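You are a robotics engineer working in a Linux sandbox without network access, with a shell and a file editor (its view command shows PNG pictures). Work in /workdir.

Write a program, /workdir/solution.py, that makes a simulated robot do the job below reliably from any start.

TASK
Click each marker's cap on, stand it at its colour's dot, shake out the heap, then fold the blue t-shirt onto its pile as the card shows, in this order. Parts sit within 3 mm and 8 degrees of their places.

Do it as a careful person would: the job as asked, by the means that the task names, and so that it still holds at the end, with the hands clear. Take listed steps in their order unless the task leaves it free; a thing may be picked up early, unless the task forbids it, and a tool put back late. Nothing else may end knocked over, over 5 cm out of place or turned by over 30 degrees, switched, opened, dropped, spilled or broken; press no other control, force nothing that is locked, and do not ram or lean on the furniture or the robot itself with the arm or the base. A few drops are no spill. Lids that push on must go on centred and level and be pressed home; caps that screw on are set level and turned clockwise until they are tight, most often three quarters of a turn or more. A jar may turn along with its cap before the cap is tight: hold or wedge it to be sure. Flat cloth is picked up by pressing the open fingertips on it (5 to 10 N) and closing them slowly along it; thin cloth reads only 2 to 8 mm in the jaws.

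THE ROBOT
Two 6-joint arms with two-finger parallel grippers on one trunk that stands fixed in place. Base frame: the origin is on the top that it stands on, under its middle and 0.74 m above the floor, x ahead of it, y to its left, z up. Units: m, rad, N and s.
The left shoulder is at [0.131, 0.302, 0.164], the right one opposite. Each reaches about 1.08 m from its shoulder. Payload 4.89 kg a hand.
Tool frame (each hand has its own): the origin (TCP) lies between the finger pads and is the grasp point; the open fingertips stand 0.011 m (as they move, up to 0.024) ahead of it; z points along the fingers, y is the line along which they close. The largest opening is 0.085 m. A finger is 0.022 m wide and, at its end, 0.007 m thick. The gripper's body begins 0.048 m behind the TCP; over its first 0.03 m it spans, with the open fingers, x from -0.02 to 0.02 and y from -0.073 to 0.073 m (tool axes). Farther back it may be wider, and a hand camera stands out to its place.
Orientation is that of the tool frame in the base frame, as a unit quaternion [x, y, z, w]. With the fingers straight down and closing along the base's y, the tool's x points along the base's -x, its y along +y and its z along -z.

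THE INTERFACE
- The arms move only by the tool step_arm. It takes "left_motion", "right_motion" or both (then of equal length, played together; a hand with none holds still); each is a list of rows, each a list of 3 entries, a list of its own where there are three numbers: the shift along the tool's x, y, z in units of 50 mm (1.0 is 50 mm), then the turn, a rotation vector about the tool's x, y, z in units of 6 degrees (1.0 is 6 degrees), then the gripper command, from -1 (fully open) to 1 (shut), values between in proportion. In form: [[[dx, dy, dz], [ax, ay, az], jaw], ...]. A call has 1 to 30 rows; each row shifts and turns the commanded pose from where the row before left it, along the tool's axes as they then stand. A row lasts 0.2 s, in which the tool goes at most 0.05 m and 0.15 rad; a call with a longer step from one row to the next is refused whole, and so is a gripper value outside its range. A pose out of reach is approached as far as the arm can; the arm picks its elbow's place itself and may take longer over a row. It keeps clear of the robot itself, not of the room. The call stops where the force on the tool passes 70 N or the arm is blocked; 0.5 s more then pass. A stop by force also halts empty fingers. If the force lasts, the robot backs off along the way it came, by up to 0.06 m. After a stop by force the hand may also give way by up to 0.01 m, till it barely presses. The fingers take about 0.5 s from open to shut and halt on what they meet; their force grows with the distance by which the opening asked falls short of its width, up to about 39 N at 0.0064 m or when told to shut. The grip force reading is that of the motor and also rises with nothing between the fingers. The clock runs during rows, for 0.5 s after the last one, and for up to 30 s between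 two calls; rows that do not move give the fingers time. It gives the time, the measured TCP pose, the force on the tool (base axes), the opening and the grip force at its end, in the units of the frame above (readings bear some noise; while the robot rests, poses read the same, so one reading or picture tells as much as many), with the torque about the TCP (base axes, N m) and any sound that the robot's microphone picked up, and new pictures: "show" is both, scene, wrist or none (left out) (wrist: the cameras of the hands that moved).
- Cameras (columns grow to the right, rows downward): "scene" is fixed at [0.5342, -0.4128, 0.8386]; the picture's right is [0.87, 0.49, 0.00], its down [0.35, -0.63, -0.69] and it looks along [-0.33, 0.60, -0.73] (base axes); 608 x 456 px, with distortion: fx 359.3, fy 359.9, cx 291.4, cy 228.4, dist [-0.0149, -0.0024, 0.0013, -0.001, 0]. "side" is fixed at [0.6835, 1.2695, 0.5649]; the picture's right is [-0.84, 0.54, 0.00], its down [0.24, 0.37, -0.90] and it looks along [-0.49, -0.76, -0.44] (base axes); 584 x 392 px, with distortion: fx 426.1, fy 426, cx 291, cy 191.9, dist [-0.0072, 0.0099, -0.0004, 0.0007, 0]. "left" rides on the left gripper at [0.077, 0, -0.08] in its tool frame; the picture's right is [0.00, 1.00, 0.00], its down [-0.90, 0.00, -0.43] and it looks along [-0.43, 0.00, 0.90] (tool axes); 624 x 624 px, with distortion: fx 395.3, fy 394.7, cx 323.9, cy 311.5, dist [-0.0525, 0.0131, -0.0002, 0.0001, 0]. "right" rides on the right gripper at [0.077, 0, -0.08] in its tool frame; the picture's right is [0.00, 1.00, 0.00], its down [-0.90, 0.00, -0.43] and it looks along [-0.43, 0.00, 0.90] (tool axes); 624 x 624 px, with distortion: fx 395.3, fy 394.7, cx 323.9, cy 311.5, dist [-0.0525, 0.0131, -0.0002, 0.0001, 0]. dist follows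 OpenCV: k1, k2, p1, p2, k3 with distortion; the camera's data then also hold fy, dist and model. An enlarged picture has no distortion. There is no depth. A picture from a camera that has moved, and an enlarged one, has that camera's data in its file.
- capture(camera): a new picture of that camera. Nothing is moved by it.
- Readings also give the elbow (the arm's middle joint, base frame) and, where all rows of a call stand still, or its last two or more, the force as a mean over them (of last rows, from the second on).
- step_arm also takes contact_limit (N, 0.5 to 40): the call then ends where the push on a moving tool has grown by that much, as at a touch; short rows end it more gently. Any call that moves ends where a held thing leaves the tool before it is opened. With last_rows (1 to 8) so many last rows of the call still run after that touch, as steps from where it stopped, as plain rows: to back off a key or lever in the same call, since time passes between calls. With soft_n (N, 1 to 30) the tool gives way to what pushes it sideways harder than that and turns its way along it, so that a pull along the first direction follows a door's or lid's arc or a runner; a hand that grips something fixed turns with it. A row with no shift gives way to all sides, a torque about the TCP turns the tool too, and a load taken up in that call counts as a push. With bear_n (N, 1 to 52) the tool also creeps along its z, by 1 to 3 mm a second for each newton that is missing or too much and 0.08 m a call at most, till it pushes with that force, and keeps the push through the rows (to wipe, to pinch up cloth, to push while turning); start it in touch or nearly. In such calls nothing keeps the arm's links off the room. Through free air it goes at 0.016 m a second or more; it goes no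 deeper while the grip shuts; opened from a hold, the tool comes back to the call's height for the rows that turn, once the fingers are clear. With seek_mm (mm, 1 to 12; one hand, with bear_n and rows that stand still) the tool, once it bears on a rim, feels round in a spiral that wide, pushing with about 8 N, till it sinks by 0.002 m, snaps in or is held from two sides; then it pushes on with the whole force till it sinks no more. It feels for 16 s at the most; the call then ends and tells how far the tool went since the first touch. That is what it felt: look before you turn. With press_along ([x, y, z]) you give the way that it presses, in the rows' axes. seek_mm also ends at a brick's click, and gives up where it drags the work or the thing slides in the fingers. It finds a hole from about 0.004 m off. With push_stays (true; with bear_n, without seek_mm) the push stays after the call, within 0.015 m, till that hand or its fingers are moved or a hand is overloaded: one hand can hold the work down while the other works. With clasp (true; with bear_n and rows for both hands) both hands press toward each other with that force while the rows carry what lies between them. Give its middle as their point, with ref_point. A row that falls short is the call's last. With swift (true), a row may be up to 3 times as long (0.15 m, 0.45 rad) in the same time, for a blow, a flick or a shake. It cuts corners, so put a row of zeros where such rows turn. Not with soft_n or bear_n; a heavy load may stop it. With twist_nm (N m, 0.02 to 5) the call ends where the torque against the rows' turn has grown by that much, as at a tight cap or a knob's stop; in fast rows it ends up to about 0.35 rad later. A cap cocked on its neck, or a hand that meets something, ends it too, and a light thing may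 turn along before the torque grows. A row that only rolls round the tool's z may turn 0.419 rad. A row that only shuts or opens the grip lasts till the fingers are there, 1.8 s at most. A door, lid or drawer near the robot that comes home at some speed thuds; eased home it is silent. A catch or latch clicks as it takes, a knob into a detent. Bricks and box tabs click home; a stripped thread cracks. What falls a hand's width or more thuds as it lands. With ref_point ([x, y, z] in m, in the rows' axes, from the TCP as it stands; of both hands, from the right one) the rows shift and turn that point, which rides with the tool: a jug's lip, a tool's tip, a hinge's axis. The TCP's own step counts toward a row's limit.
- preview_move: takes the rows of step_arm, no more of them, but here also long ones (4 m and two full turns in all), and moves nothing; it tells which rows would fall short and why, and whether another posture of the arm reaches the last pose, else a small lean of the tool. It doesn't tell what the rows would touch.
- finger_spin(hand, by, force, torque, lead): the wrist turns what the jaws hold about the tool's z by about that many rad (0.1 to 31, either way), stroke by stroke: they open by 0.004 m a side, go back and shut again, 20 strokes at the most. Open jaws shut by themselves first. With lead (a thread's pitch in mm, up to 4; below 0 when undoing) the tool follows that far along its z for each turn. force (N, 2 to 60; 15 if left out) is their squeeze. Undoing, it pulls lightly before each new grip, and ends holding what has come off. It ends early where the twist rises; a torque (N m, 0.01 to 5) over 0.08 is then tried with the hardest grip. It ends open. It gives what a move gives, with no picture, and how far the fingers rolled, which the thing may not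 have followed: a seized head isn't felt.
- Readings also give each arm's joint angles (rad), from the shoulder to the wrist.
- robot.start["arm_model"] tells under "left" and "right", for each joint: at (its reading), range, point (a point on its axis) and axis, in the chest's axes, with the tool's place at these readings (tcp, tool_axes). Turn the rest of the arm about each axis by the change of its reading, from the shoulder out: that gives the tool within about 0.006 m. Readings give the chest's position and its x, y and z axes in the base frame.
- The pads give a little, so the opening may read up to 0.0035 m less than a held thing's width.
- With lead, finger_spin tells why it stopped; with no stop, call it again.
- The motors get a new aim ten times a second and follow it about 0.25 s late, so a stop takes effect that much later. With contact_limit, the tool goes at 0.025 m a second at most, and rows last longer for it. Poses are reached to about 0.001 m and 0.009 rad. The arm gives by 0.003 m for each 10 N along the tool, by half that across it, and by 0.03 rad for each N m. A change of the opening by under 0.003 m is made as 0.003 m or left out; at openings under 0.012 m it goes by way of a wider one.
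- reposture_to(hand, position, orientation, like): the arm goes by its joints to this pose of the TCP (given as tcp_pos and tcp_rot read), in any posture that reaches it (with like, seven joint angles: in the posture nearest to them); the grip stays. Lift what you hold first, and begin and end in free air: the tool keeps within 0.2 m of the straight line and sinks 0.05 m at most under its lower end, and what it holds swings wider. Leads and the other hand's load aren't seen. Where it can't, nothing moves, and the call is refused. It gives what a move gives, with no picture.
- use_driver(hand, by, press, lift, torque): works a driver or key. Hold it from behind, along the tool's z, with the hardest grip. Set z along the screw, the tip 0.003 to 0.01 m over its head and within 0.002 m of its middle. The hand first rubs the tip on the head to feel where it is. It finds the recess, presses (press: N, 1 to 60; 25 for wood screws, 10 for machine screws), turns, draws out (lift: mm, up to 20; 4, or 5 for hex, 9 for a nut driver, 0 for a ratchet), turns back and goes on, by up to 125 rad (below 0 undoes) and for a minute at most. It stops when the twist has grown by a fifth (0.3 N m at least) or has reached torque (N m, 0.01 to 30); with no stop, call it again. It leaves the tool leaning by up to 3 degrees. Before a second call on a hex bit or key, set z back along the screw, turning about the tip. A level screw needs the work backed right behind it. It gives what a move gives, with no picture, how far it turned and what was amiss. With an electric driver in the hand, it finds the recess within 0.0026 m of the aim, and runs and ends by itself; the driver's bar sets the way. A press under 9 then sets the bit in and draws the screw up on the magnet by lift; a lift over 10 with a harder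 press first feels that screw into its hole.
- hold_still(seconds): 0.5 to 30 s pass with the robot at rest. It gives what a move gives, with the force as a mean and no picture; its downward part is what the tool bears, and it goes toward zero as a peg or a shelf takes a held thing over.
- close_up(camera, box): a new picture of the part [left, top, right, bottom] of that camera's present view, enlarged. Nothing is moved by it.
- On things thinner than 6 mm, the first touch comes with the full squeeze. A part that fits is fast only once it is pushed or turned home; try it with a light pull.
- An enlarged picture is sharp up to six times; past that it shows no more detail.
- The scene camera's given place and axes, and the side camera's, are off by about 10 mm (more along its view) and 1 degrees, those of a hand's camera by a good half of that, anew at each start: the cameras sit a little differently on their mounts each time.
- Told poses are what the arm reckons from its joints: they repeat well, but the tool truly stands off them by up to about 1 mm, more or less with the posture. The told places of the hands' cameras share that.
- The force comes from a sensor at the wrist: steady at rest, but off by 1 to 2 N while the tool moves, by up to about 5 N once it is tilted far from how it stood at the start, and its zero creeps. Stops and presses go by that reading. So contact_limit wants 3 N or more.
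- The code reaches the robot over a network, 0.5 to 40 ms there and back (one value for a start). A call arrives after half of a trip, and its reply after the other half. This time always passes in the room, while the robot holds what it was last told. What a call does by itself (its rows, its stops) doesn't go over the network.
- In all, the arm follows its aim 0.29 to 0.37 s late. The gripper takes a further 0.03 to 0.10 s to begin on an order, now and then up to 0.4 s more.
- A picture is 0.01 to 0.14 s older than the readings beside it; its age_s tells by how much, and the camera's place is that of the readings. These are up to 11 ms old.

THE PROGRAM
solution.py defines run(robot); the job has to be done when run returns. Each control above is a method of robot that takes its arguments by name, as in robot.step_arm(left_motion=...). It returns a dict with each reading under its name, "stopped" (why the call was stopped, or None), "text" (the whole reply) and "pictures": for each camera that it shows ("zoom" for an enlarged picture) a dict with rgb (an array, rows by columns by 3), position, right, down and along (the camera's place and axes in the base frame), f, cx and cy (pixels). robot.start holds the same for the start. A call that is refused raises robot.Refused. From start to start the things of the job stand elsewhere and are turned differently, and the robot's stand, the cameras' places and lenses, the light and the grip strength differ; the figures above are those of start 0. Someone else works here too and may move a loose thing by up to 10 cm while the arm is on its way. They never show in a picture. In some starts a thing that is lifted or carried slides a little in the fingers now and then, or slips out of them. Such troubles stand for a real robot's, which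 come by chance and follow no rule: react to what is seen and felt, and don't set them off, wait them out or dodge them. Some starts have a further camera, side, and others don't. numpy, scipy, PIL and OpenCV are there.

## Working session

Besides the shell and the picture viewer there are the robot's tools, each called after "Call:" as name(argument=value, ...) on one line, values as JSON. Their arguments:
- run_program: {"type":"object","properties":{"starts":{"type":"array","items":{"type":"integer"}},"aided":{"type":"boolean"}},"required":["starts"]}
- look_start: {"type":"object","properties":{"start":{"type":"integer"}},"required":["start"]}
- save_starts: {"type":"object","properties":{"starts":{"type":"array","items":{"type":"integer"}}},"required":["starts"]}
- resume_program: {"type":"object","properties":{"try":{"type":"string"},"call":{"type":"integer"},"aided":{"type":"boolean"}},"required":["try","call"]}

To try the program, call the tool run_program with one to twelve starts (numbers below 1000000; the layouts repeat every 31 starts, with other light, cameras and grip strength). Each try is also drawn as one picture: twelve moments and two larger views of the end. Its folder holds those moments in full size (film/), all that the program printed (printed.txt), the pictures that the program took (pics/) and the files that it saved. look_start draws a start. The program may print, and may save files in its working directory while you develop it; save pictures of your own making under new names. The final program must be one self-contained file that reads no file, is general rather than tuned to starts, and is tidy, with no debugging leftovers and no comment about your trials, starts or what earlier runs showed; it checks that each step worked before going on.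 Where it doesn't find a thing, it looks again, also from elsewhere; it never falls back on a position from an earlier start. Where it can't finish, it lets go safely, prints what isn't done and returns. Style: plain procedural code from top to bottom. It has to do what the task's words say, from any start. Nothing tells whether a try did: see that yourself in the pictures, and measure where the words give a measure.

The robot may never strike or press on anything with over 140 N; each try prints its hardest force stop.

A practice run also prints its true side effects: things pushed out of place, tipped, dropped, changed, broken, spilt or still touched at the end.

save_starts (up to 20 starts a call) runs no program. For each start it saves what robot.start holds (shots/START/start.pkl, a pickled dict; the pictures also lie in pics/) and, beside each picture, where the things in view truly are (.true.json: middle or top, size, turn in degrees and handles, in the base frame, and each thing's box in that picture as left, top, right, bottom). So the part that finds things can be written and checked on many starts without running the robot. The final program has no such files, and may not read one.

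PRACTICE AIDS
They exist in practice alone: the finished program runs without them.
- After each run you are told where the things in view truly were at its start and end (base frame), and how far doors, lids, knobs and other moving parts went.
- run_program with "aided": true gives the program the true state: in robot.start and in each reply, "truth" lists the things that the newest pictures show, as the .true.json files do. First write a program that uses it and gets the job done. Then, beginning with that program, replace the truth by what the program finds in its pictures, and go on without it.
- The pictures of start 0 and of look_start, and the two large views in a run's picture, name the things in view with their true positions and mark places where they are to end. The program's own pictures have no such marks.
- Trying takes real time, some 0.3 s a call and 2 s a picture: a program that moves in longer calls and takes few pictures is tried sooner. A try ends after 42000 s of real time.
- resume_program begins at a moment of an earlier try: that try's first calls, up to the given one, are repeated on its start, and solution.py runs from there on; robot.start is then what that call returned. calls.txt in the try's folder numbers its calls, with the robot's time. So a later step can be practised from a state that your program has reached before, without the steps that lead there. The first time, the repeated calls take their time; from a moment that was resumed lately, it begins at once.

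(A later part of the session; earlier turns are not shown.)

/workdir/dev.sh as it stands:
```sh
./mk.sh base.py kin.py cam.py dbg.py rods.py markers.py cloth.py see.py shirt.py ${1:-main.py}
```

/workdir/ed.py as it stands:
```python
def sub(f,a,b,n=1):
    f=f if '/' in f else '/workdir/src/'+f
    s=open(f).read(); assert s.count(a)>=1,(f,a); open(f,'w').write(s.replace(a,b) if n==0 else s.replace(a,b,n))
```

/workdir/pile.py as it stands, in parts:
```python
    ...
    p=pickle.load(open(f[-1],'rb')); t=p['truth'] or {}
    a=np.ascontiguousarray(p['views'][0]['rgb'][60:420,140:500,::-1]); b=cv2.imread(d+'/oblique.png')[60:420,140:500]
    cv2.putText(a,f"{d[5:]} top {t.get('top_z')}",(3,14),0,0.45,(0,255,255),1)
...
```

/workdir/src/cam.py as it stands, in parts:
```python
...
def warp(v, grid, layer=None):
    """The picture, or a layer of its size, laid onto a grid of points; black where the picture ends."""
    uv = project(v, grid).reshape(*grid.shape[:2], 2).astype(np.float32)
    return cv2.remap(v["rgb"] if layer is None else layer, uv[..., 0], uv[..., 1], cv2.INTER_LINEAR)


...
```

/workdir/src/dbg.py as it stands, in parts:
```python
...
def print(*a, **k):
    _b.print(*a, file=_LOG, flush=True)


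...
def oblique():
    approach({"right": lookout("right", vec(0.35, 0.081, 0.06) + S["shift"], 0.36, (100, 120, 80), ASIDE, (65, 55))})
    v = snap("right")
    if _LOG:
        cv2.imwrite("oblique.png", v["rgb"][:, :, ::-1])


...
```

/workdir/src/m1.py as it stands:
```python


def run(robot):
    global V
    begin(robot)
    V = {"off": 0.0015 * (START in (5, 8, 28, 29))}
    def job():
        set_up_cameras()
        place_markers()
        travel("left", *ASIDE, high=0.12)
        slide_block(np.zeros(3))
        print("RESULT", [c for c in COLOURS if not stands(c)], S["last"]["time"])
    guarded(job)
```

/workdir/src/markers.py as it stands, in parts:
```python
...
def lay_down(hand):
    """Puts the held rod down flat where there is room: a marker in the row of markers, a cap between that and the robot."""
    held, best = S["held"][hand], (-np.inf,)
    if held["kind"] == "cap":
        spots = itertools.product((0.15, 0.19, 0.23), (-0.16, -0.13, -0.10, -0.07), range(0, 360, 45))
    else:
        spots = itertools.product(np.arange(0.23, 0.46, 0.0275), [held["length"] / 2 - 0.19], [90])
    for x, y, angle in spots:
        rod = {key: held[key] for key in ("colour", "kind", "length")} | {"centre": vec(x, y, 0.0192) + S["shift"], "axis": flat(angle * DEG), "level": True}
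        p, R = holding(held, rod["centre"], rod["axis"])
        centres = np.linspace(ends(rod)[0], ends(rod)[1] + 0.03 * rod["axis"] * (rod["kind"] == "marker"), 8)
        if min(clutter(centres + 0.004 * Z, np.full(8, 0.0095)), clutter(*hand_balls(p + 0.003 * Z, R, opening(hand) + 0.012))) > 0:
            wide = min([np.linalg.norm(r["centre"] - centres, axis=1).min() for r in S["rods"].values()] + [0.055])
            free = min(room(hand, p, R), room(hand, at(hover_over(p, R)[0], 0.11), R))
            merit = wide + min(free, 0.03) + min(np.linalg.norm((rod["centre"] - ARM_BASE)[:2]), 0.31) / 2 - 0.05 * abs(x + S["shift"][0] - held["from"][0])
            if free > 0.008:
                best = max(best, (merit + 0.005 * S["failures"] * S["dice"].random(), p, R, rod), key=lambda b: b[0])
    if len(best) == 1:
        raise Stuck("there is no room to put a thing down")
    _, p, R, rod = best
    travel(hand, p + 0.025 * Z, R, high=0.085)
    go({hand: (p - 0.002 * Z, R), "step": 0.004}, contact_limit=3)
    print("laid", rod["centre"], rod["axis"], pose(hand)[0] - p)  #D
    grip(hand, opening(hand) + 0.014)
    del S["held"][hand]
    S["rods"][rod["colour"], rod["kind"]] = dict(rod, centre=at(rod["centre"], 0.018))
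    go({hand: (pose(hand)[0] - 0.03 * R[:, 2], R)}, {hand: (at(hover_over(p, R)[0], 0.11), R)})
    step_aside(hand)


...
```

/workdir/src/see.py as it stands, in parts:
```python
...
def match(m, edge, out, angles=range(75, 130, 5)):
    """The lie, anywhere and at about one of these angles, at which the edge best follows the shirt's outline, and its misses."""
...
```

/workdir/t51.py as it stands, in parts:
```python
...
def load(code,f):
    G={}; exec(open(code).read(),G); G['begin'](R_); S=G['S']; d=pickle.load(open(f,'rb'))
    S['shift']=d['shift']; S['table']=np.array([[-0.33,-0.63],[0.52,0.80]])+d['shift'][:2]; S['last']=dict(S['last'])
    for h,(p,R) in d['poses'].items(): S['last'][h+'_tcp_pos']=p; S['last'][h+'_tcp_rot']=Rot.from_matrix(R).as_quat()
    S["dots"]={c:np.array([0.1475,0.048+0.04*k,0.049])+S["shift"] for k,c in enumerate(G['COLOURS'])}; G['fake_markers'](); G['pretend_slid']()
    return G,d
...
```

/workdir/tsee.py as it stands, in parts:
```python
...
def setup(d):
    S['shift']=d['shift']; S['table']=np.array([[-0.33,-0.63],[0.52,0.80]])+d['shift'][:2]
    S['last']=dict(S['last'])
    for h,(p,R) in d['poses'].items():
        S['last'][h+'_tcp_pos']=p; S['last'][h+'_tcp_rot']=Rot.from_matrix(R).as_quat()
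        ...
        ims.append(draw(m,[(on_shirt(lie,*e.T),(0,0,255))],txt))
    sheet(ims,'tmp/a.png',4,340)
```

```bash
cd /workdir && for d in $(grep -l '^drag' runs/07*/log.txt); do echo == $d; grep -m1 -A9 '^survey' $d | grep -E "purple|green.*cap"; grep -E '^drag' $d; done; grep -c lengthwise runs/071_start5/solution.py runs/073_start17/solution.py
```

```text
== runs/071_start15/log.txt
   ('green', 'cap') [ 0.216 -0.193  0.018] [-0.996  0.094  0.   ] 0.0004 True 
   ('purple', 'marker') [ 0.396 -0.137  0.017] [0.001 1.    0.   ] 0.0007 True 
   ('purple', 'cap') [ 0.121 -0.236  0.009] [0.902 0.433 0.   ] 0.0006 True
drag ('purple', 'cap') 0.05219996650460855 [ 0.455 -0.455 -0.766] [0.707 0.707 0.   ] [-0.911 -0.413 -0.   ]
== runs/071_start16/log.txt
   ('green', 'cap') [ 0.229 -0.126  0.018] [0.958 0.288 0.   ] 0.0005 True 
   ('purple', 'marker') [ 0.396 -0.136  0.017] [-0.  1.  0.] 0.0007 True 
   ('purple', 'cap') [ 0.122 -0.236  0.009] [0.919 0.395 0.   ] 0.0006 True
pick right green cap moved [-0.001 -0.001  0.   ] z [ 0.  0. -1.] x [0.959 0.284 0.   ] 0.0345 58.8
drag ('purple', 'cap') 0.05189767422164344 [ 0.455 -0.455 -0.766] [0.707 0.707 0.   ] [-0.919 -0.395 -0.   ]
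== runs/071_start23/log.txt
   ('green', 'cap') [ 0.139 -0.091  0.018] [1.    0.006 0.   ] 0.0005 True 
   ('purple', 'marker') [ 0.396 -0.037  0.017] [-0.002  1.     0.   ] 0.0006 True 
   ('purple', 'cap') [ 0.094 -0.131  0.009] [-1.    -0.013  0.   ] 0.0004 True
drag ('purple', 'capped') 0.05121407726380312 [ 0.174  0.    -0.985] [ 0. -1.  0.] [-0.004 -1.    -0.   ]
== runs/071_start25/log.txt
   ('green', 'cap') [ 0.245 -0.24   0.018] [0.443 0.897 0.   ] 0.0005 True 
   ('purple', 'marker') [ 0.395 -0.236  0.017] [-0.004  1.     0.   ] 0.0007 True 
   ('purple', 'cap') [ 0.155 -0.339  0.009] [-0.853  0.521  0.   ] 0.0004 True
pick right green cap moved [-0.     0.001  0.   ] z [-0.132 -0.223 -0.966] x [-0.433 -0.864  0.258] 0.0345 55.7
drag ('purple', 'cap') 0.0531372800704695 [-0.166 -0.621 -0.766] [ 0.966 -0.259  0.   ] [ 0.853 -0.521 -0.   ]
drag ('purple', 'cap') 0.051322005492659056 [-0.663 -0.383 -0.643] [-0.5    0.866  0.   ] [ 0.874 -0.485 -0.   ]
== runs/071_start5/log.txt
   ('green', 'cap') [ 0.235 -0.148  0.018] [-0.96   0.279  0.   ] 0.0005 True 
   ('purple', 'marker') [ 0.395 -0.137  0.017] [-0.004  1.     0.   ] 0.0007 True 
   ('purple', 'cap') [ 0.121 -0.235  0.009] [0.928 0.372 0.   ] 0.0004 True
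pick right green cap moved [ 0.002 -0.001  0.   ] z [ 0.  0. -1.] x [-0.965  0.261  0.   ] 0.0345 54.9
drag ('purple', 'cap') 0.05151499070197095 [-0.129 -0.483 -0.866] [ 0.966 -0.259  0.   ] [-0.928 -0.372 -0.   ]
drag ('purple', 'cap') 0.05262163724643679 [ 0.455 -0.455 -0.766] [0.707 0.707 0.   ] [-0.922 -0.388 -0.   ]
== runs/071_start8/log.txt
   ('green', 'cap') [ 0.232 -0.048  0.018] [-0.237  0.972  0.   ] 0.0007 True 
   ('purple', 'marker') [ 0.397 -0.037  0.017] [0.001 1.    0.   ] 0.0006 True 
   ('purple', 'cap') [ 0.064 -0.046  0.009] [0.029 1.    0.   ] 0.0005 True
pick right green cap moved [-0.    -0.002  0.   ] z [ 0.  0. -1.] x [-0.24   0.971  0.   ] 0.0345 51.9
drag ('purple', 'cap') 0.04770581991684638 [-0.643  0.    -0.766] [0. 1. 0.] [-0.029 -1.    -0.   ]
drag ('purple', 'cap') 0.04809340547078303 [-0.643  0.    -0.766] [0. 1. 0.] [ 0.066 -0.998 -0.   ]
== runs/073_start17/log.txt
   ('green', 'cap') [ 0.183 -0.189  0.018] [-0.943  0.334  0.   ] 0.0006 True 
   ('purple', 'marker') [ 0.396 -0.137  0.017] [0.003 1.    0.   ] 0.0007 True 
   ('purple', 'cap') [ 0.146 -0.174  0.018] [0.151 0.989 0.   ] 0.0005 True
drag ('green', 'cap') 0.03526280397686306 [-0.74   0.198 -0.643] [0.259 0.966 0.   ] [-0.943  0.334  0.   ]
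== runs/077_start77/log.txt
   ('green', 'cap') [ 0.216 -0.193  0.018] [-0.996  0.086  0.   ] 0.0004 True 
   ('purple', 'marker') [ 0.396 -0.136  0.017] [-0.005  1.     0.   ] 0.0006 True 
   ('purple', 'cap') [ 0.121 -0.237  0.009] [0.901 0.434 0.   ] 0.0007 True
drag ('purple', 'marker') 0.0349802605389826 [-0.342  0.    -0.94 ] [ 0. -1.  0.] [ 0.221 -0.975  0.   ]
drag ('purple', 'marker') 0.04496490881987347 [-0.129  0.483 -0.866] [0.966 0.259 0.   ] [ 0.185 -0.983 -0.   ]
drag ('purple', 'marker') 0.044628374512098806 [ 0.129 -0.483 -0.866] [0.966 0.259 0.   ] [ 0.154 -0.988 -0.   ]
drag ('purple', 'marker') 0.045378565866021306 [ 0.166 -0.621 -0.766] [-0.966 -0.259  0.   ] [ 0.147 -0.989 -0.   ]
drag ('purple', 'marker') 0.045163227183340995 [ 0.129 -0.483 -0.866] [0.966 0.259 0.   ] [ 0.151 -0.988 -0.   ]
drag ('purple', 'marker') 0.0453986344968703 [-0.166  0.621 -0.766] [-0.966 -0.259  0.   ] [ 0.144 -0.99  -0.   ]
drag ('purple', 'marker') 0.05050615896324509 [-0.171 -0.296 -0.94 ] [-0.866  0.5    0.   ] [ 0.115 -0.993 -0.   ]
drag ('red', 'capped') 0.05951999183917028 [-0.129 -0.483 -0.866] [-0.966  0.259  0.   ] [-0.182 -0.983 -0.   ]
drag ('red', 'capped') 0.05913871996337673 [ 0.089  0.33  -0.94 ] [-0.966  0.259  0.   ] [-0.196 -0.981 -0.   ]
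drag ('red', 'capped') 0.05967312192808962 [ 0.     0.5   -0.866] [ 1. -0.  0.] [-0.179 -0.984 -0.   ]
drag ('red', 'capped') 0.05839260945569333 [ 0.     0.643 -0.766] [-1.  0.  0.] [-0.16  -0.987 -0.   ]
drag ('red', 'capped') 0.059637694279012526 [ 0.     0.5   -0.866] [-1.  0.  0.] [-0.152 -0.988 -0.   ]
runs/071_start5/solution.py:7
runs/073_start17/solution.py:10
```

```bash
cd /workdir && (CASE=77 python drym.py 15 8 2 2>&1 | grep -E '^!!|^drag|STUCK|RESULT|CRASH|Error' ) > tmp/d1.txt 2>&1 &
cd /workdir; (CASE=sandwich python drym.py 0 4 13 2>&1 | grep -E '^!!|^drag|STUCK|RESULT|CRASH|Error' ) > tmp/d2.txt 2>&1; wait; cat tmp/d1.txt tmp/d2.txt
```

```text
!! start 15
drag ('purple', 'marker') 0.044605307064197776 [ 0.  0. -1.] [-0.866  0.5    0.   ] [-0.018  0.     0.   ]
RESULT [] 321.6
!! time 321.6 16
!! start 8
drag ('purple', 'marker') 0.04464774910238953 [ 0.  0. -1.] [0.866 0.5   0.   ] [-0.018  0.     0.   ]
!! call 161 (19 rows) close {('right', 'gaps'): (-0.053, 12)} {'right': [0.13, 0.13, 0.03]}
!! call 162 (1 rows) close {('right', 'gaps'): (-0.046, 0)} {'right': [0.13, 0.13, 0.03]}
!! call 163 (2 rows) close {('right', 'gaps'): (-0.045, 0)} {'right': [0.13, 0.09, 0.09]}
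RESULT [] 320.9
!! time 320.9 12
!! start 2
drag ('purple', 'marker') 0.044515725941152516 [ 0.  0. -1.] [0.866 0.5   0.   ] [-0.018  0.     0.   ]
!! call 150 (6 rows) close {('right', 'gaps'): (-0.015, 5)} {'right': [0.18, 0.08, 0.03]}
!! call 151 (1 rows) close {('right', 'gaps'): (-0.015, 0)} {'right': [0.18, 0.08, 0.03]}
RESULT [] 310.8
!! time 310.8 10
!! start 0
drag ('purple', 'marker') 0.04987818311837556 [ 0.  0. -1.] [-0.5    0.866  0.   ] [ 0.018 -0.    -0.   ]
drag ('green', 'marker') 0.021890512402770623 [-0.342  0.    -0.94 ] [ 0. -1.  0.] [ 0.018 -0.    -0.   ]
drag ('purple', 'marker') 0.05021099412888387 [ 0.  0. -1.] [0.707 0.707 0.   ] [ 0.018 -0.    -0.   ]
drag ('red', 'marker') 0.050196705225579334 [ 0.  0. -1.] [-0.966  0.259  0.   ] [-0.018  0.     0.   ]
STUCK there is no room to put a thing down ['click_cap', 'lay_down'] 222.5
STUCK there is no room to put a thing down ['lay_down'] 228.8
STUCK there is no room to put a thing down ['lay_down'] 230.9
STUCK there is no room to put a thing down ['lay_down'] 233.0
STUCK there is no room to put a thing down ['lay_down'] 235.1
STUCK a cap or marker can't be put down ['put_rods_down'] 235.1
RESULT [] 244.2
!! time 244.2 24
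!! start 4
drag ('red', 'marker') 0.05022767671439003 [ 0.  0. -1.] [0.259 0.966 0.   ] [-0.018  0.     0.   ]
drag ('yellow', 'marker') 0.05023149581092366 [ 0.  0. -1.] [-0.966 -0.259  0.   ] [-0.018  0.     0.   ]
drag ('green', 'marker') 0.05015763057574177 [ 0.  0. -1.] [0.966 0.259 0.   ] [-0.018  0.     0.   ]
!! call 207 (19 rows) close {('right', 'gaps'): (-0.053, 12)} {'right': [0.13, 0.13, 0.03]}
!! call 208 (1 rows) close {('right', 'gaps'): (-0.046, 0)} {'right': [0.13, 0.13, 0.03]}
!! call 209 (2 rows) close {('right', 'gaps'): (-0.045, 0)} {'right': [0.13, 0.09, 0.09]}
RESULT [] 432.7
!! time 432.7 19
!! start 13
drag ('red', 'marker') 0.05019108136937546 [ 0.  0. -1.] [0. 1. 0.] [-0.018  0.     0.   ]
drag ('yellow', 'marker') 0.050222100060367765 [ 0.  0. -1.] [-1.  0.  0.] [-0.018  0.     0.   ]
drag ('purple', 'marker') 0.05017103221390022 [ 0.  0. -1.] [0.707 0.707 0.   ] [ 0.018 -0.    -0.   ]
STUCK there is no room to put a thing down ['click_cap', 'lay_down'] 220.2
STUCK there is no room to put a thing down ['lay_down'] 226.3
STUCK there is no room to put a thing down ['lay_down'] 228.4
STUCK there is no room to put a thing down ['lay_down'] 230.5
STUCK there is no room to put a thing down ['lay_down'] 232.6
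STUCK a cap or marker can't be put down ['put_rods_down'] 232.6
RESULT [] 241.7
!! time 241.7 17
```

```bash
cd /workdir && python - <<'E'
from ed import sub
sub('markers.py', 'np.arange(0.23, 0.46, 0.0275)', 'np.arange(0.175, 0.465, 0.0069)')
E
./dev.sh m1.py; (python drym.py 15 8 2 13 2>&1 | grep -E '^!! [st]|^drag|STUCK|RESULT|CRASH|Error|laid' ) > tmp/d1.txt 2>&1 &
cd /workdir; (CASE=sandwich python drym.py 0 4 13 2>&1 | grep -E '^!! [st]|^drag|STUCK|RESULT|CRASH|Error|laid' ) > tmp/d2.txt 2>&1; wait; cat tmp/d1.txt tmp/d2.txt
```

```text
!! start 15
laid [ 0.341 -0.119  0.019] [0. 1. 0.] [ 0.     0.    -0.002]
laid [ 0.465 -0.119  0.019] [0. 1. 0.] [ 0.     0.    -0.002]
laid [ 0.23  -0.16   0.019] [0. 1. 0.] [ 0.     0.    -0.002]
laid [ 0.278 -0.119  0.019] [0. 1. 0.] [ 0.     0.    -0.002]
laid [ 0.15  -0.1    0.019] [1. 0. 0.] [ 0.    -0.    -0.002]
laid [ 0.396 -0.119  0.019] [0. 1. 0.] [ 0.     0.    -0.002]
RESULT [] 339.2
!! time 339.2 14
!! start 8
laid [ 0.285 -0.019  0.019] [0. 1. 0.] [ 0.    -0.    -0.002]
laid [ 0.341 -0.019  0.019] [0. 1. 0.] [ 0.    -0.    -0.002]
laid [ 0.465 -0.019  0.019] [0. 1. 0.] [ 0.    -0.    -0.002]
laid [ 0.15  -0.03   0.019] [-0.707  0.707  0.   ] [-0.    -0.    -0.002]
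laid [ 0.396 -0.019  0.019] [0. 1. 0.] [ 0.    -0.    -0.002]
RESULT [] 346.9
!! time 346.9 11
!! start 2
laid [ 0.335 -0.069  0.019] [0. 1. 0.] [ 0.     0.    -0.002]
laid [ 0.391 -0.069  0.019] [0. 1. 0.] [ 0.     0.    -0.002]
laid [ 0.446 -0.069  0.019] [0. 1. 0.] [ 0.     0.    -0.002]
laid [ 0.515 -0.069  0.019] [0. 1. 0.] [ 0.     0.    -0.002]
RESULT [] 344.0
!! time 344.0 9
!! start 13
laid [ 0.341 -0.219  0.019] [0. 1. 0.] [ 0.     0.    -0.002]
laid [ 0.292 -0.219  0.019] [0. 1. 0.] [ 0.     0.    -0.002]
laid [ 0.465 -0.219  0.019] [0. 1. 0.] [ 0.     0.    -0.002]
laid [ 0.396 -0.219  0.019] [0. 1. 0.] [ 0.     0.    -0.002]
RESULT [] 309.6
!! time 309.6 8
!! start 0
drag ('purple', 'marker') 0.04987818311837556 [ 0.  0. -1.] [-0.5    0.866  0.   ] [ 0.018 -0.    -0.   ]
drag ('green', 'marker') 0.021890512402770623 [-0.342  0.    -0.94 ] [ 0. -1.  0.] [ 0.018 -0.    -0.   ]
drag ('purple', 'marker') 0.05021099412888387 [ 0.  0. -1.] [0.707 0.707 0.   ] [ 0.018 -0.    -0.   ]
drag ('red', 'marker') 0.050196705225579334 [ 0.  0. -1.] [-0.966  0.259  0.   ] [-0.018  0.     0.   ]
laid [ 0.327 -0.119  0.019] [0. 1. 0.] [ 0.     0.    -0.002]
laid [ 0.375 -0.119  0.019] [0. 1. 0.] [ 0.     0.    -0.002]
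laid [ 0.465 -0.119  0.019] [0. 1. 0.] [ 0.     0.    -0.002]
laid [ 0.272 -0.119  0.019] [0. 1. 0.] [ 0.     0.    -0.002]
RESULT [] 375.8
!! time 375.8 26
!! start 4
drag ('red', 'marker') 0.05022767671439003 [ 0.  0. -1.] [0.259 0.966 0.   ] [-0.018  0.     0.   ]
laid [ 0.313 -0.019  0.019] [0. 1. 0.] [ 0.    -0.    -0.002]
drag ('yellow', 'marker') 0.050132380585504344 [ 0.  0. -1.] [ 0.966 -0.259  0.   ] [-0.018  0.     0.   ]
laid [ 0.258 -0.019  0.019] [0. 1. 0.] [ 0.    -0.    -0.002]
drag ('purple', 'marker') 0.05019449761249671 [ 0.  0. -1.] [ 0.966 -0.259  0.   ] [ 0.018 -0.    -0.   ]
laid [ 0.465 -0.019  0.019] [0. 1. 0.] [ 0.    -0.    -0.002]
laid [ 0.19  -0.06   0.019] [-0.707  0.707  0.   ] [ 0.    -0.    -0.002]
laid [ 0.375 -0.019  0.019] [0. 1. 0.] [ 0.    -0.    -0.002]
RESULT [] 425.1
!! time 425.1 18
!! start 13
drag ('red', 'marker') 0.05019108136937546 [ 0.  0. -1.] [0. 1. 0.] [-0.018  0.     0.   ]
laid [ 0.32  -0.219  0.019] [0. 1. 0.] [ 0.     0.    -0.002]
drag ('purple', 'marker') 0.05015763057574177 [ 0.  0. -1.] [-0.966  0.259  0.   ] [ 0.018 -0.    -0.   ]
drag ('yellow', 'marker') 0.05022588105950479 [ 0.  0. -1.] [-0.259 -0.966  0.   ] [-0.018  0.     0.   ]
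laid [ 0.403 -0.219  0.019] [0. 1. 0.] [ 0.     0.    -0.002]
laid [ 0.361 -0.219  0.019] [0. 1. 0.] [ 0.     0.    -0.002]
laid [ 0.458 -0.219  0.019] [0. 1. 0.] [ 0.     0.    -0.002]
RESULT [] 384.3
!! time 384.3 19
```

```bash
cd /workdir && python - <<'E'
from ed import sub
sub('markers.py', 'np.arange(0.175, 0.465, 0.0069)', 'np.linspace(0.175, 0.45, 41)')
E
cat t65.py; cat lg2.py; python lg2.py 077 | cut -c1-220 | head -150
```

```text
from tsee import *
import re,os
def top_piece(side):
    edge,out=outline([1,-1]); w=edge[:,1]*side
    keep=(edge[:,0]>0.305)&(w>-0.15)
    return edge[keep],out[keep]
if not os.path.exists('tmp/maps.pkl'):
    D=[]
    for f in sorted(glob.glob('runs/07[0-7]*/v*.pkl')):
        if re.search(r'_(diag|stuck)\.pkl',f) or re.search(r'07[47].*_flat\.pkl',f) or re.search(r'077.*_(one|strip)\.pkl',f):
            d=pickle.load(open(f,'rb')); setup(d); m=cloth_map(d['views'],0.003)
            if m: m['outside']=m['outside'].astype(np.float32); D.append((f,{k:d[k] for k in ('shift','poses','truth')},m))
    pickle.dump(D,open('tmp/maps.pkl','wb'))
D=pickle.load(open('tmp/maps.pkl','rb'))
if __name__=='__main__':
  for f,d,m in D:
    setup(d); t=d['truth']; s=''
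    for piece in (side_piece,top_piece):
        lie,e=match(m,*piece(1))
        try: hem=hem_hold(m,lie,1); dh=min(np.linalg.norm(hem[:2]-np.array(c[:2])) for c in t['own_corners'][:2]); hu,hw=in_shirt(lie,hem)
        except Exception: dh=hu=hw=9
        s+=f" | {agreement(e,0.013):.2f} {agreement(e,0.007):.2f} a{lie[2]/DEG:.0f} neck {np.linalg.norm(on_shirt(lie,NECK,0)[:2]-t['neck'][:2])*1000:.0f} hem {dh*1000:.0f} ({hu*1000:.0f},{hw*1000:.0f})"
        if piece is side_piece: old=agreement(e,0.013)>0.68 and 77<lie[2]/DEG<116 and dh<0.035
    if not old or agreement(e,0.013)<0.85: print(f[5:-4].replace('start',''),s)
  print(len(D))
import glob,re,sys
for r in sys.argv[1:]:
  for d in sorted(glob.glob(f'runs/{r}*')):
    out=[]
    for l in open(d+'/log.txt').read().splitlines():
        if l.startswith('   truth'): continue
        if m:=re.match(r'open \[.*?([\d.]+)\s*\] .*\] ([\d.]+) print ([\d.]+) \| 1 (-?\d+) ([\d.]+) \| -1 (-?\d+) ([\d.]+)',l): out.append(f"\n  <{m[2]}{'u' if float(m[3])>4 else 'd'} {m[4]}:{m[5]} {m[6]}:{m[7]}>")
        elif m:=re.match(r'\[pinch (.*) cost (\d+)\] t=([\d.]+).*w([\d.]+) \|.*w([\d.]+)',l): out.append('P'+','.join(f"{h}{int(float(t))}={float(m[4 if h=='l' else 5])*1e4:.0f}" for h,t in re.findall(r'([lr])\[\s*\S+\s+(\S+?)\]',m[1]))+f"@{float(m[3]):.0f}")
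        elif m:=re.match(r'\[slide (.*)\] t=',l): out.append('S'+','.join(f"{(float(a)**2+float(b)**2)**.5*1e3:.0f}" for a,b in re.findall(r'\] \[\s*(\S+)\s+(\S+?)\s*\]',m[1])))
        elif m:=re.match(r'length ([\d.]+) span ([\d.]+)',l): out.append(f"L{float(m[1]):.2f}/{float(m[2]):.2f}")
        elif m:=re.match(r'check (-?1) .*\] (.*)',l): out.append(f"chk[{m[2]}]")
        elif m:=re.match(r'neck off (\[.*?\])',l): out.append("neck"+m[1])
        elif m:=re.match(r'heights (\S+) (\S+) .*?\((\d+)\).*?\((\d+)\)\) low (\S+) collar (\S+)',l): out.append("H"+"/".join(f"{float(m[k])*1e3:.0f}" for k in (1,2,5,6))+f"({m[3]},{m[4]})")
        elif re.match('STUCK|CRASH|failed|on pile|Trace',l): out.append('!'+re.sub(r"'|fold_shirt', |; the commanded pose is now the measured one|a move was stopped: ","",l)[:150]+'!')
    print('==',d[5:],' '.join(out))
== 077_start63 !STUCK a cap or marker isnt in the fingers [click_cap, pick, check_hold] 191.6! Pl0=60@514 Pr15=41@554 L0.45/0.46 
  <0.00u 90:0.99 93:0.70> Pr31=55,l15=19@606 
  <0.76d 95:0.92 101:0.99> S3,21 S4,36 
  <0.90d 97:0.93 101:1.00> S2,16 
  <0.96d 100:0.94 102:1.00> Pr30=24,l45=19@711 chk[0.81 0.97 -0.009 0.018] Pr0=24,l0=31@740 chk[0.85 0.96 -0.007 0.016] Pr15=60,l15=29@781 neck[0.002 0.003] Pl0=91,r-15=77@840 !on pile [-0.119  0.121 -0.105  0.122] [-0.0
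== 077_start64 Pl-1=58@436 Pr16=19@472 L0.43/0.46 
  <0.00u 95:1.00 105:0.61> Pr15=48,l15=16@517 
  <0.71d 96:0.92 97:1.00> S3,51 S6,25 
  <0.76d 97:0.89 97:1.00> S0,33 S6,21 
  <0.91d 95:0.86 96:1.00> Pr15=19,l59=26@639 chk[0.69 0.77 -0.003 0.056] Pr0=26,l0=26@664 chk[0.81 0.84 -0.004 0.034] Pr3=70,l30=45@707 neck[-0.008  0.   ] Pl0=90,r-14=90@759 !on pile [-0.109  0.121 -0.107  0.123] [-0.00
== 077_start67 !STUCK a cap or marker isnt in the fingers [click_cap, pick, check_hold] 61.2! Pl0=43@526 Pr15=51@568 L0.45/0.47 
  <0.00u 90:1.00 94:0.69> Pr30=39,l15=20@622 
  <0.72d 96:0.99 101:0.90> S5,14 S13,10 
  <0.97d 97:1.00 98:0.98> Pr31=23,l45=20@690 chk[0.84 0.99 -0.008 0.015] Pr-15=31,l-15=27@722 chk[0.72 0.99 -0.003 0.016] Pr31=51,l0=55@765 neck[-0.001  0.019] Pl-1=66,r-14=101@821 !on pile [-0.123  0.126 -0.117  0.109] 
== 077_start68 Pl0=69@432 Pr15=23@469 L0.45/0.47 
  <0.00u 91:0.96 80:0.69> Pr46=69,l0=23@524 
  <0.61d 86:0.81 93:0.89> S2,58 S10,62 
  <0.99d 94:0.92 93:0.94> Pr-15=0,l58=23@607 Pr-15=0,l58=23@616 Pr-15=0,l58=23@624 !STUCK the fingers didnt get hold of the shirt [fold, fold_side, pinch] 624.5! 
  <0.98d 94:0.92 93:0.90> Pr-15=0,l58=26@655 Pr-15=0,l58=26@664 Pr-15=0,l58=26@674 !STUCK the fingers didnt get hold of the shirt [fold, fold_side, pinch] 673.7! 
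  <0.96d 94:0.92 93:0.87> Pr-15=0,l58=26@702 Pr-15=0,l58=26@711 Pr-15=0,l58=26@721 !STUCK the fingers didnt get hold of the shirt [fold, fold_side, pinch] 720.7! 
  <0.94d 94:0.92 93:0.87> Pr-15=0,l59=20@751 Pr-15=0,l59=20@760 Pr-15=0,l59=20@770 !STUCK the fingers didnt get hold of the shirt [fold, fold_side, pinch] 769.5! !STUCK the shirt isnt folded [fold_shirt] 774.0!
== 077_start69 Pl0=69@431 Pr16=15@464 L0.44/0.46 
  <0.00u 91:1.00 107:0.73> Pr30=36,l0=24@510 
  <0.68d 97:0.87 95:1.00> S10,12 S20,14 
  <0.96d 98:0.92 97:1.00> Pr15=24,l46=69@588 chk[0.81 0.92 -0.003 0.029] Pr15=24,l0=48@623 chk[0.80 1.00 -0.001 0.012] Pr17=57,l15=60@663 neck[-0.006 -0.   ] Pl-1=81,r-14=105@718 !on pile [-0.119  0.121 -0.115  0.116] [-
== 077_start70 Pl0=68@457 Pr15=25@493 L0.47/0.48 
  <0.00u 89:1.00 87:0.60> Pr30=43,l15=47@547 
  <0.59d 96:0.99 107:0.86> S5,26 S12,41 
  <0.75d 97:0.99 102:1.00> S3,32 S0,15 
  <0.92d 101:0.99 102:0.98> Pr16=32,l45=43@669 chk[0.61 0.88 -0.006 0.030] Pr15=25,l0=43@702 chk[0.89 0.97 -0.004 0.017] Pr18=72,l15=47@740 neck[-0.004 -0.008] Pl0=83,r-14=79@795 !on pile [-0.111  0.121 -0.112  0.11 ] [-
== 077_start71 !STUCK there is no room to look [add_view, lookout] 54.2! Pl0=35@535 Pr15=43@576 L0.47/0.48 
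  <0.00u 93:0.96 90:0.63> Pr30=59,l0=19@633 !STUCK stopped in row 6 (right hand): the arm was blocked (arm near the robots body) [spread, lay, go, play] 647.2! 
  <0.41d 117:0.53 103:0.77> Pl15=35@674 Pr16=19@710 L0.51/0.51 
  <0.46d 96:0.60 127:0.61> Pl0=0@760 Pl0=19@768 !STUCK an arm cant reach the shirt [shake_out, pinch, plan] 786.0! 
  <0.32d 124:0.66 78:0.54> Pl0=16@823 Pr15=19@849 L0.52/0.50 !STUCK the shirt isnt folded [fold_shirt] 868.5!
== 077_start73 !STUCK there is no room to look [add_view, lookout] 55.6! Pl0=35@518 Pr15=24@554 L0.46/0.47 
  <0.00u 90:0.96 94:0.68> Pr31=33,l-30=15@602 
  <0.77d 96:0.84 99:1.00> S4,12 S13,17 
  <0.91d 97:0.87 98:1.00> Pr30=24,l45=33@683 chk[0.67 0.73 -0.004 0.058] Pr15=20,l0=59@717 chk[0.78 0.93 -0.002 0.022] Pr16=53,l15=59@756 neck[ 0.008 -0.013] Pl0=77,r-14=84@813 !on pile [-0.116  0.114 -0.103  0.109] [-0.
== 077_start76 !STUCK a cap or marker isnt in the fingers [click_cap, pick, check_hold] 209.1! Pl0=51@526 Pr15=45@565 L0.43/0.47 
  <0.00u 95:0.98 74:0.69> Pr-15=45,l15=16@619 
  <0.76d 91:0.71 92:0.96> S7,11 S15,0 
  <0.92d 92:0.71 93:1.00> Pr16=29,l58=40@710 chk[0.69 0.85 -0.006 0.075] Pr0=24,l1=48@746 chk[0.71 0.90 -0.001 0.027] !STUCK the collar isnt in the middle [fold] 763.0! 
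  <0.39d 96:0.58 92:0.60> Pl0=51@796 Pr45=0@824 Pr45=19@833 L0.58/0.48 !STUCK the shirt isnt folded [fold_shirt] 850.2!
== 077_start77 !STUCK the yellow cap doesnt click on [click_cap] 221.3! !STUCK a cap or marker isnt in the fingers [click_cap, move_into_the_open, pick, check_hold] 346.8! !STUCK a cap or marker isnt in the fingers [clic
== 077_start78 Pl0=48@492 Pr-15=24@523 L0.45/0.47 
  <0.00u 92:1.00 90:0.70> Pr31=48,l15=32@570 
  <0.56d 99:0.89 104:0.93> Pr15=24,l15=48@611 !STUCK stopped in row 8 (left hand): the arm was blocked (arm near the robots body) [spread, lay, go, play] 623.3! !STUCK an arm fell short of its goal [put_shirt_down, relea
  <0.00u 106:0.94 87:0.78> Pr15=24,l15=28@651 
  <0.58d 106:0.90 91:0.78> !STUCK the shirts corner isnt where it should be [spread, hem_hold, corner_at] 675.9! 
  <0.59d 106:0.90 91:0.80> Pl0=52@710 Pr0=20@738 L0.57/0.55 
  <0.33d 100:0.60 95:0.63> Pl0=24@786 Pr14=16@815 L0.55/0.54 !STUCK the shirt isnt folded [fold_shirt] 833.8!
== 077_start80 Pl0=36@484 Pr15=49@523 L0.45/0.47 
  <0.00u 92:1.00 90:0.61> Pr31=40,l0=36@577 
  <0.83d 99:0.94 100:0.99> S10,17 
  <0.93d 99:0.94 100:0.99> Pr30=49,l45=23@640 chk[0.79 0.95 -0.005 0.023] Pr16=36,l0=23@674 chk[0.81 1.00 -0.002 0.015] Pr15=49,l15=32@718 neck[0.004 0.001] Pl0=85,r-14=85@775 !on pile [-0.109  0.135 -0.12   0.106] [-0.0
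```

```bash
cd /workdir && cat > t67.py <<'E'
import glob,re,sys,numpy as np,pickle
for d in sorted(sum((glob.glob(f'runs/{r}*') for r in sys.argv[1:]),[])):
    f=sorted(glob.glob(d+'/v*.pkl'))
    if not f: continue
    sh=pickle.load(open(f[-1],'rb'))['shift']; s=''
    for l in open(d+'/log.txt'):
        if m:=re.match(r'open \[(.*?)\] \[(.*?)\] ([\d.]+)',l):
            a,b=(np.array(m[k].split(),float) for k in (1,2))
            g=lambda a:[a[1]+w*-np.cos(a[2])-0.213-sh[1] for w in (-0.17,0.17)]
            if float(m[3])>0.5: s+=f" {m[3]}:({g(a)[0]*1e3:.0f},{g(a)[1]*1e3:.0f})"
            best=g(b)
    if s: print(d[5:],sh[:2].round(2),np.round(np.array(best)*1e3),s)
E
python t67.py 074 075 076 077
```

```text
074_start0 [0. 0.] [ 86. 168.]  0.73:(63,127) 0.93:(80,162)
074_start1 [-0. -0.] [ 86. 168.]  0.65:(58,123) 0.79:(61,117)
074_start10 [0.  0.1] [ 20. 114.]  0.92:(13,91) 0.90:(24,104)
074_start13 [-0.  -0.1] [128. 187.]  0.97:(124,151) 0.68:(127,226) 0.68:(126,226)
074_start2 [0.05 0.05] [ 20. 114.]  0.93:(3,61) 0.76:(6,70)
074_start29 [-0.   -0.05] [112. 182.]  0.98:(104,158) 0.96:(108,168)
074_start3 [0.05 0.05] [ 30. 124.]  0.63:(-4,38) 0.92:(17,96)
074_start4 [-0.   0.1] [ 20. 114.]  0.78:(-13,45) 0.95:(22,93)
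074_start5 [-0. -0.] [ 86. 168.]  0.79:(71,140) 0.96:(82,131)
074_start6 [ 0. -0.] [ 86. 168.]  0.60:(61,77)
074_start8 [0.  0.1] [ 21. 114.]  0.71:(-9,62) 0.96:(15,102)
074_start9 [0.  0.1] [ 30. 124.]  0.91:(16,91) 0.65:(26,97)
077_start63 [-0.  0.] [ 86. 168.]  0.76:(51,102) 0.90:(47,106) 0.96:(47,107)
077_start64 [0.05 0.05] [ 30. 123.]  0.71:(6,45) 0.76:(-17,24) 0.91:(-30,2)
077_start67 [-0.  0.] [ 85. 168.]  0.72:(70,119) 0.97:(73,122)
077_start68 [-0.  0.] [ 85. 168.]  0.61:(22,58) 0.99:(0,21) 0.98:(-2,19) 0.96:(-4,19) 0.94:(-6,19)
077_start69 [0. 0.] [ 86. 168.]  0.68:(65,114) 0.96:(68,118)
077_start70 [0.  0.1] [ 30. 124.]  0.59:(-12,44) 0.75:(-19,43) 0.92:(-22,43)
077_start73 [0.  0.1] [ 30. 124.]  0.77:(14,66) 0.91:(15,66)
077_start76 [-0.  -0.1] [127. 186.]  0.76:(100,120) 0.92:(99,122)
077_start78 [-0. -0.] [ 86. 168.]  0.56:(49,96) 0.58:(-40,48) 0.59:(-40,47)
077_start80 [ 0. -0.] [ 86. 168.]  0.83:(57,121) 0.93:(59,120)
```

```bash
cd /workdir && cat t52.py; python t52.py 077; python t52.py 076; grep -hE '^on pile|^heights|^neck off|truth (pile|hang)' runs/077_start{63,69,70}/log.txt | cut -c1-400
```

```text
from tsee import *
for dr in [d for r in sys.argv[1:] for d in sorted(glob.glob(f'runs/{r}*'))]:
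    fs=[f for f in sorted(glob.glob(dr+'/v*_pile.pkl'))]
    if len(fs)<2: continue
    d=pickle.load(open(fs[-1],'rb')); t=d['truth']; T=d['v'].get('truth')
    c=np.array([0.35,0.081,0])+d['shift']
    if '-v' in sys.argv: print([x for x in T if 'shirt' in x['name']]); break
    print(dr[5:],((np.array(t['corners'])-c)*1e3).round()[:,:2].astype(int).tolist(),'c',((np.array(t['centre'])-c)*1e3).round(),'neck',((np.array(t['neck'])-c)*1e3).round(),t['top_z'],t['lies_open'])
077_start63 [[121, -83], [94, 116], [-113, 119], [-111, -102]] c [ 6.  8. 62.] neck [-106.   -7.   60.] 0.082 0.28
077_start64 [[106, -93], [97, 114], [-106, 122], [-98, -93]] c [ 5.  9. 63.] neck [-101.   -5.   58.] 0.086 0.26
077_start67 [[121, 84], [-96, 100], [-107, -105], [109, -117]] c [ 12. -15.  62.] neck [-108.  -30.   68.] 0.085 0.28
077_start69 [[109, 104], [-108, 95], [-111, -102], [112, -97]] c [ 8. -1. 62.] neck [-104.   -2.   58.] 0.086 0.28
077_start70 [[108, -103], [103, 101], [-115, 93], [-107, -112]] c [ 6. -1. 63.] neck [-101.   -0.   57.] 0.088 0.27
077_start73 [[113, -103], [114, 97], [-103, 107], [-105, -90]] c [ 9. -0. 63.] neck [-103.   18.   76.] 0.096 0.26
077_start80 [[109, -97], [94, 102], [-96, 108], [-106, -118]] c [-2. -2. 63.] neck [-114.  -10.   54.] 0.082 0.28
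   truth hang {'corners': [[0.461, 0.323, 0.233], [0.412, 0.46, 0.32], [0.33, 0.425, 0.62], [0.341, 0.264, 0.325]], 'top_z': 0.672, 'own_corners': [[0.311, 0.371, 0.364], [0.458, 0.339, 0.197], [0.409, 0.417, 0.248], [0.37, 0.338, 0.586]], 'lies_open': 0.12, 'neck': [0.335, 0.39, 0.465]}
   truth pile {'corners': [[0.466, -0.054, 0.051], [0.433, 0.152, 0.064], [0.261, 0.14, 0.062], [0.258, -0.071, 0.034]], 'top_z': 0.091, 'own_corners': [[0.392, 0.128, 0.06], [0.276, 0.104, 0.063], [0.378, 0.041, 0.067], [0.324, 0.069, 0.07]], 'lies_open': 0.27, 'neck': [0.349, 0.156, 0.052]}
neck off [0.002 0.003] 95.12845075644874 0.4426370860899633 -0.0031034817094090414 {'right': np.float64(-0.07690236952608827), 'left': np.float64(0.08788920241007521)}
   truth hang l [0.485 0.162 0.285] [91.  0.] r [0.488 0.006 0.285] [271. -15.] [[0.489, 0.041, 0.309], [0.485, 0.16, 0.297]] [0.499, 0.08, 0.302] 0.321
   truth pile {'corners': [[0.471, -0.002, 0.066], [0.444, 0.197, 0.057], [0.237, 0.2, 0.049], [0.239, -0.021, 0.054]], 'top_z': 0.082, 'own_corners': [[0.245, 0.04, 0.06], [0.253, 0.162, 0.061], [0.363, 0.058, 0.06], [0.32, 0.115, 0.058]], 'lies_open': 0.28, 'neck': [0.244, 0.074, 0.06]}
on pile [-0.119  0.121 -0.105  0.122] [-0.014  0.001]
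heights 0.07600000000000004 0.08200000000000005 (np.int64(62), np.int64(0)) low 0.06600000000000003 collar 0.061821666666666705
   truth pile {'corners': [[0.471, -0.002, 0.066], [0.444, 0.197, 0.057], [0.237, 0.2, 0.049], [0.239, -0.021, 0.054]], 'top_z': 0.082, 'own_corners': [[0.245, 0.04, 0.06], [0.253, 0.162, 0.061], [0.363, 0.058, 0.06], [0.32, 0.115, 0.058]], 'lies_open': 0.28, 'neck': [0.244, 0.074, 0.06]}
   truth hang {'corners': [[0.462, 0.327, 0.234], [0.4, 0.455, 0.37], [0.317, 0.412, 0.621], [0.361, 0.259, 0.325]], 'top_z': 0.672, 'own_corners': [[0.302, 0.346, 0.364], [0.45, 0.353, 0.197], [0.404, 0.404, 0.249], [0.342, 0.348, 0.649]], 'lies_open': 0.12, 'neck': [0.332, 0.396, 0.468]}
   truth pile {'corners': [[0.473, -0.063, 0.034], [0.437, 0.152, 0.058], [0.262, 0.136, 0.059], [0.261, -0.075, 0.037]], 'top_z': 0.093, 'own_corners': [[0.405, 0.11, 0.064], [0.317, 0.102, 0.059], [0.417, 0.054, 0.056], [0.351, 0.078, 0.072]], 'lies_open': 0.27, 'neck': [0.353, 0.149, 0.052]}
neck off [-0.006 -0.   ] 93.70179730825339 0.44094810462385736 6.336059764599584e-07 {'right': np.float64(-0.08279887358210336), 'left': np.float64(0.08011941823910693)}
   truth hang l [0.486 0.161 0.283] [91.  0.] r [0.488 0.005 0.284] [271. -15.] [[0.487, 0.029, 0.299], [0.48, 0.119, 0.288]] [0.493, 0.079, 0.296] 0.316
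   truth pile {'corners': [[0.46, 0.185, 0.063], [0.243, 0.177, 0.061], [0.239, -0.02, 0.057], [0.458, -0.015, 0.065]], 'top_z': 0.088, 'own_corners': [[0.258, 0.021, 0.059], [0.273, 0.116, 0.061], [0.345, 0.022, 0.063], [0.317, 0.081, 0.056]], 'lies_open': 0.28, 'neck': [0.248, 0.08, 0.057]}
on pile [-0.119  0.121 -0.115  0.116] [-0.011  0.002]
heights 0.07400000000000004 0.08900000000000005 (np.int64(15), np.int64(0)) low 0.06500000000000003 collar 0.06484750000000004
heights 0.07300000000000004 0.08500000000000005 (np.int64(66), np.int64(0)) low 0.06400000000000003 collar 0.06409583333333338
   truth pile {'corners': [[0.46, 0.185, 0.063], [0.243, 0.176, 0.061], [0.24, -0.021, 0.057], [0.463, -0.016, 0.056]], 'top_z': 0.086, 'own_corners': [[0.258, 0.021, 0.059], [0.274, 0.115, 0.061], [0.348, 0.021, 0.063], [0.317, 0.081, 0.056]], 'lies_open': 0.28, 'neck': [0.247, 0.079, 0.058]}
   truth hang {'corners': [[0.471, 0.435, 0.218], [0.39, 0.562, 0.371], [0.301, 0.483, 0.286], [0.357, 0.356, 0.323]], 'top_z': 0.672, 'own_corners': [[0.31, 0.446, 0.358], [0.461, 0.449, 0.195], [0.389, 0.512, 0.241], [0.361, 0.445, 0.588]], 'lies_open': 0.12, 'neck': [0.336, 0.496, 0.464]}
   truth pile {'corners': [[0.469, 0.035, 0.031], [0.433, 0.252, 0.06], [0.251, 0.232, 0.056], [0.257, 0.031, 0.044]], 'top_z': 0.095, 'own_corners': [[0.396, 0.22, 0.064], [0.302, 0.206, 0.059], [0.397, 0.138, 0.066], [0.333, 0.168, 0.075]], 'lies_open': 0.27, 'neck': [0.339, 0.25, 0.052]}
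neck off [-0.004 -0.008] 94.8802629105183 0.43895920402933153 -0.0035555253533742152 {'right': np.float64(-0.0724444673184227), 'left': np.float64(0.08835288874255813)}
   truth hang l [0.485 0.263 0.285] [91.  0.] r [0.488 0.105 0.284] [271. -16.] [[0.488, 0.129, 0.309], [0.483, 0.23, 0.299]] [0.491, 0.187, 0.305] 0.316
   truth pile {'corners': [[0.458, 0.078, 0.07], [0.453, 0.282, 0.065], [0.235, 0.274, 0.058], [0.243, 0.069, 0.054]], 'top_z': 0.088, 'own_corners': [[0.25, 0.127, 0.062], [0.262, 0.219, 0.062], [0.36, 0.135, 0.059], [0.309, 0.193, 0.056]], 'lies_open': 0.27, 'neck': [0.249, 0.181, 0.057]}
on pile [-0.111  0.121 -0.112  0.11 ] [-0.016  0.002]
heights 0.07500000000000004 0.08700000000000005 (np.int64(11), np.int64(158)) low 0.06400000000000003 collar 0.06384000000000005
   truth pile {'corners': [[0.458, 0.078, 0.07], [0.453, 0.282, 0.065], [0.235, 0.274, 0.058], [0.243, 0.069, 0.054]], 'top_z': 0.088, 'own_corners': [[0.25, 0.127, 0.062], [0.262, 0.219, 0.062], [0.36, 0.135, 0.059], [0.309, 0.193, 0.056]], 'lies_open': 0.27, 'neck': [0.249, 0.181, 0.057]}
```

```bash
cd /workdir && cat > t68.py <<'E'
from tsee import *
ims=[]
for dr in [d for r in sys.argv[1:] for d in sorted(glob.glob(f'runs/{r}*'))]:
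    fs=sorted(glob.glob(dr+'/v*_pile.pkl'))
    if len(fs)<2: continue
    d=pickle.load(open(fs[-1],'rb')); setup(d); v=d['views'][0]
    c=np.array([0.35,0.081,0.068])+d['shift']
    g=c+np.dstack([*np.mgrid[-0.16:0.16:0.001,-0.15:0.15:0.001],np.zeros((320,300))])
    im=np.ascontiguousarray(warp(v,g)[:,:,::-1]); im=np.clip(im*(150/np.median(im[100:220,80:220].max(-1))),0,255).astype(np.uint8)
    cv2.putText(im,dr[5:],(3,14),0,0.5,(0,255,255),1)
    o=cv2.imread(dr+'/oblique.png')[200:440,150:500]; o=cv2.resize(o,(300,206),interpolation=cv2.INTER_AREA)
    ims.append(np.vstack([im,o]))
W=int(os.environ.get('W',4)); ims+=[ims[0]*0]*(-len(ims)%W)
cv2.imwrite('tmp/a.png',np.vstack([np.hstack(ims[i:i+W]) for i in range(0,len(ims),W)]))
E
sed -i '1a import os' t68.py; python t68.py 077
```

```text
(no output)
```

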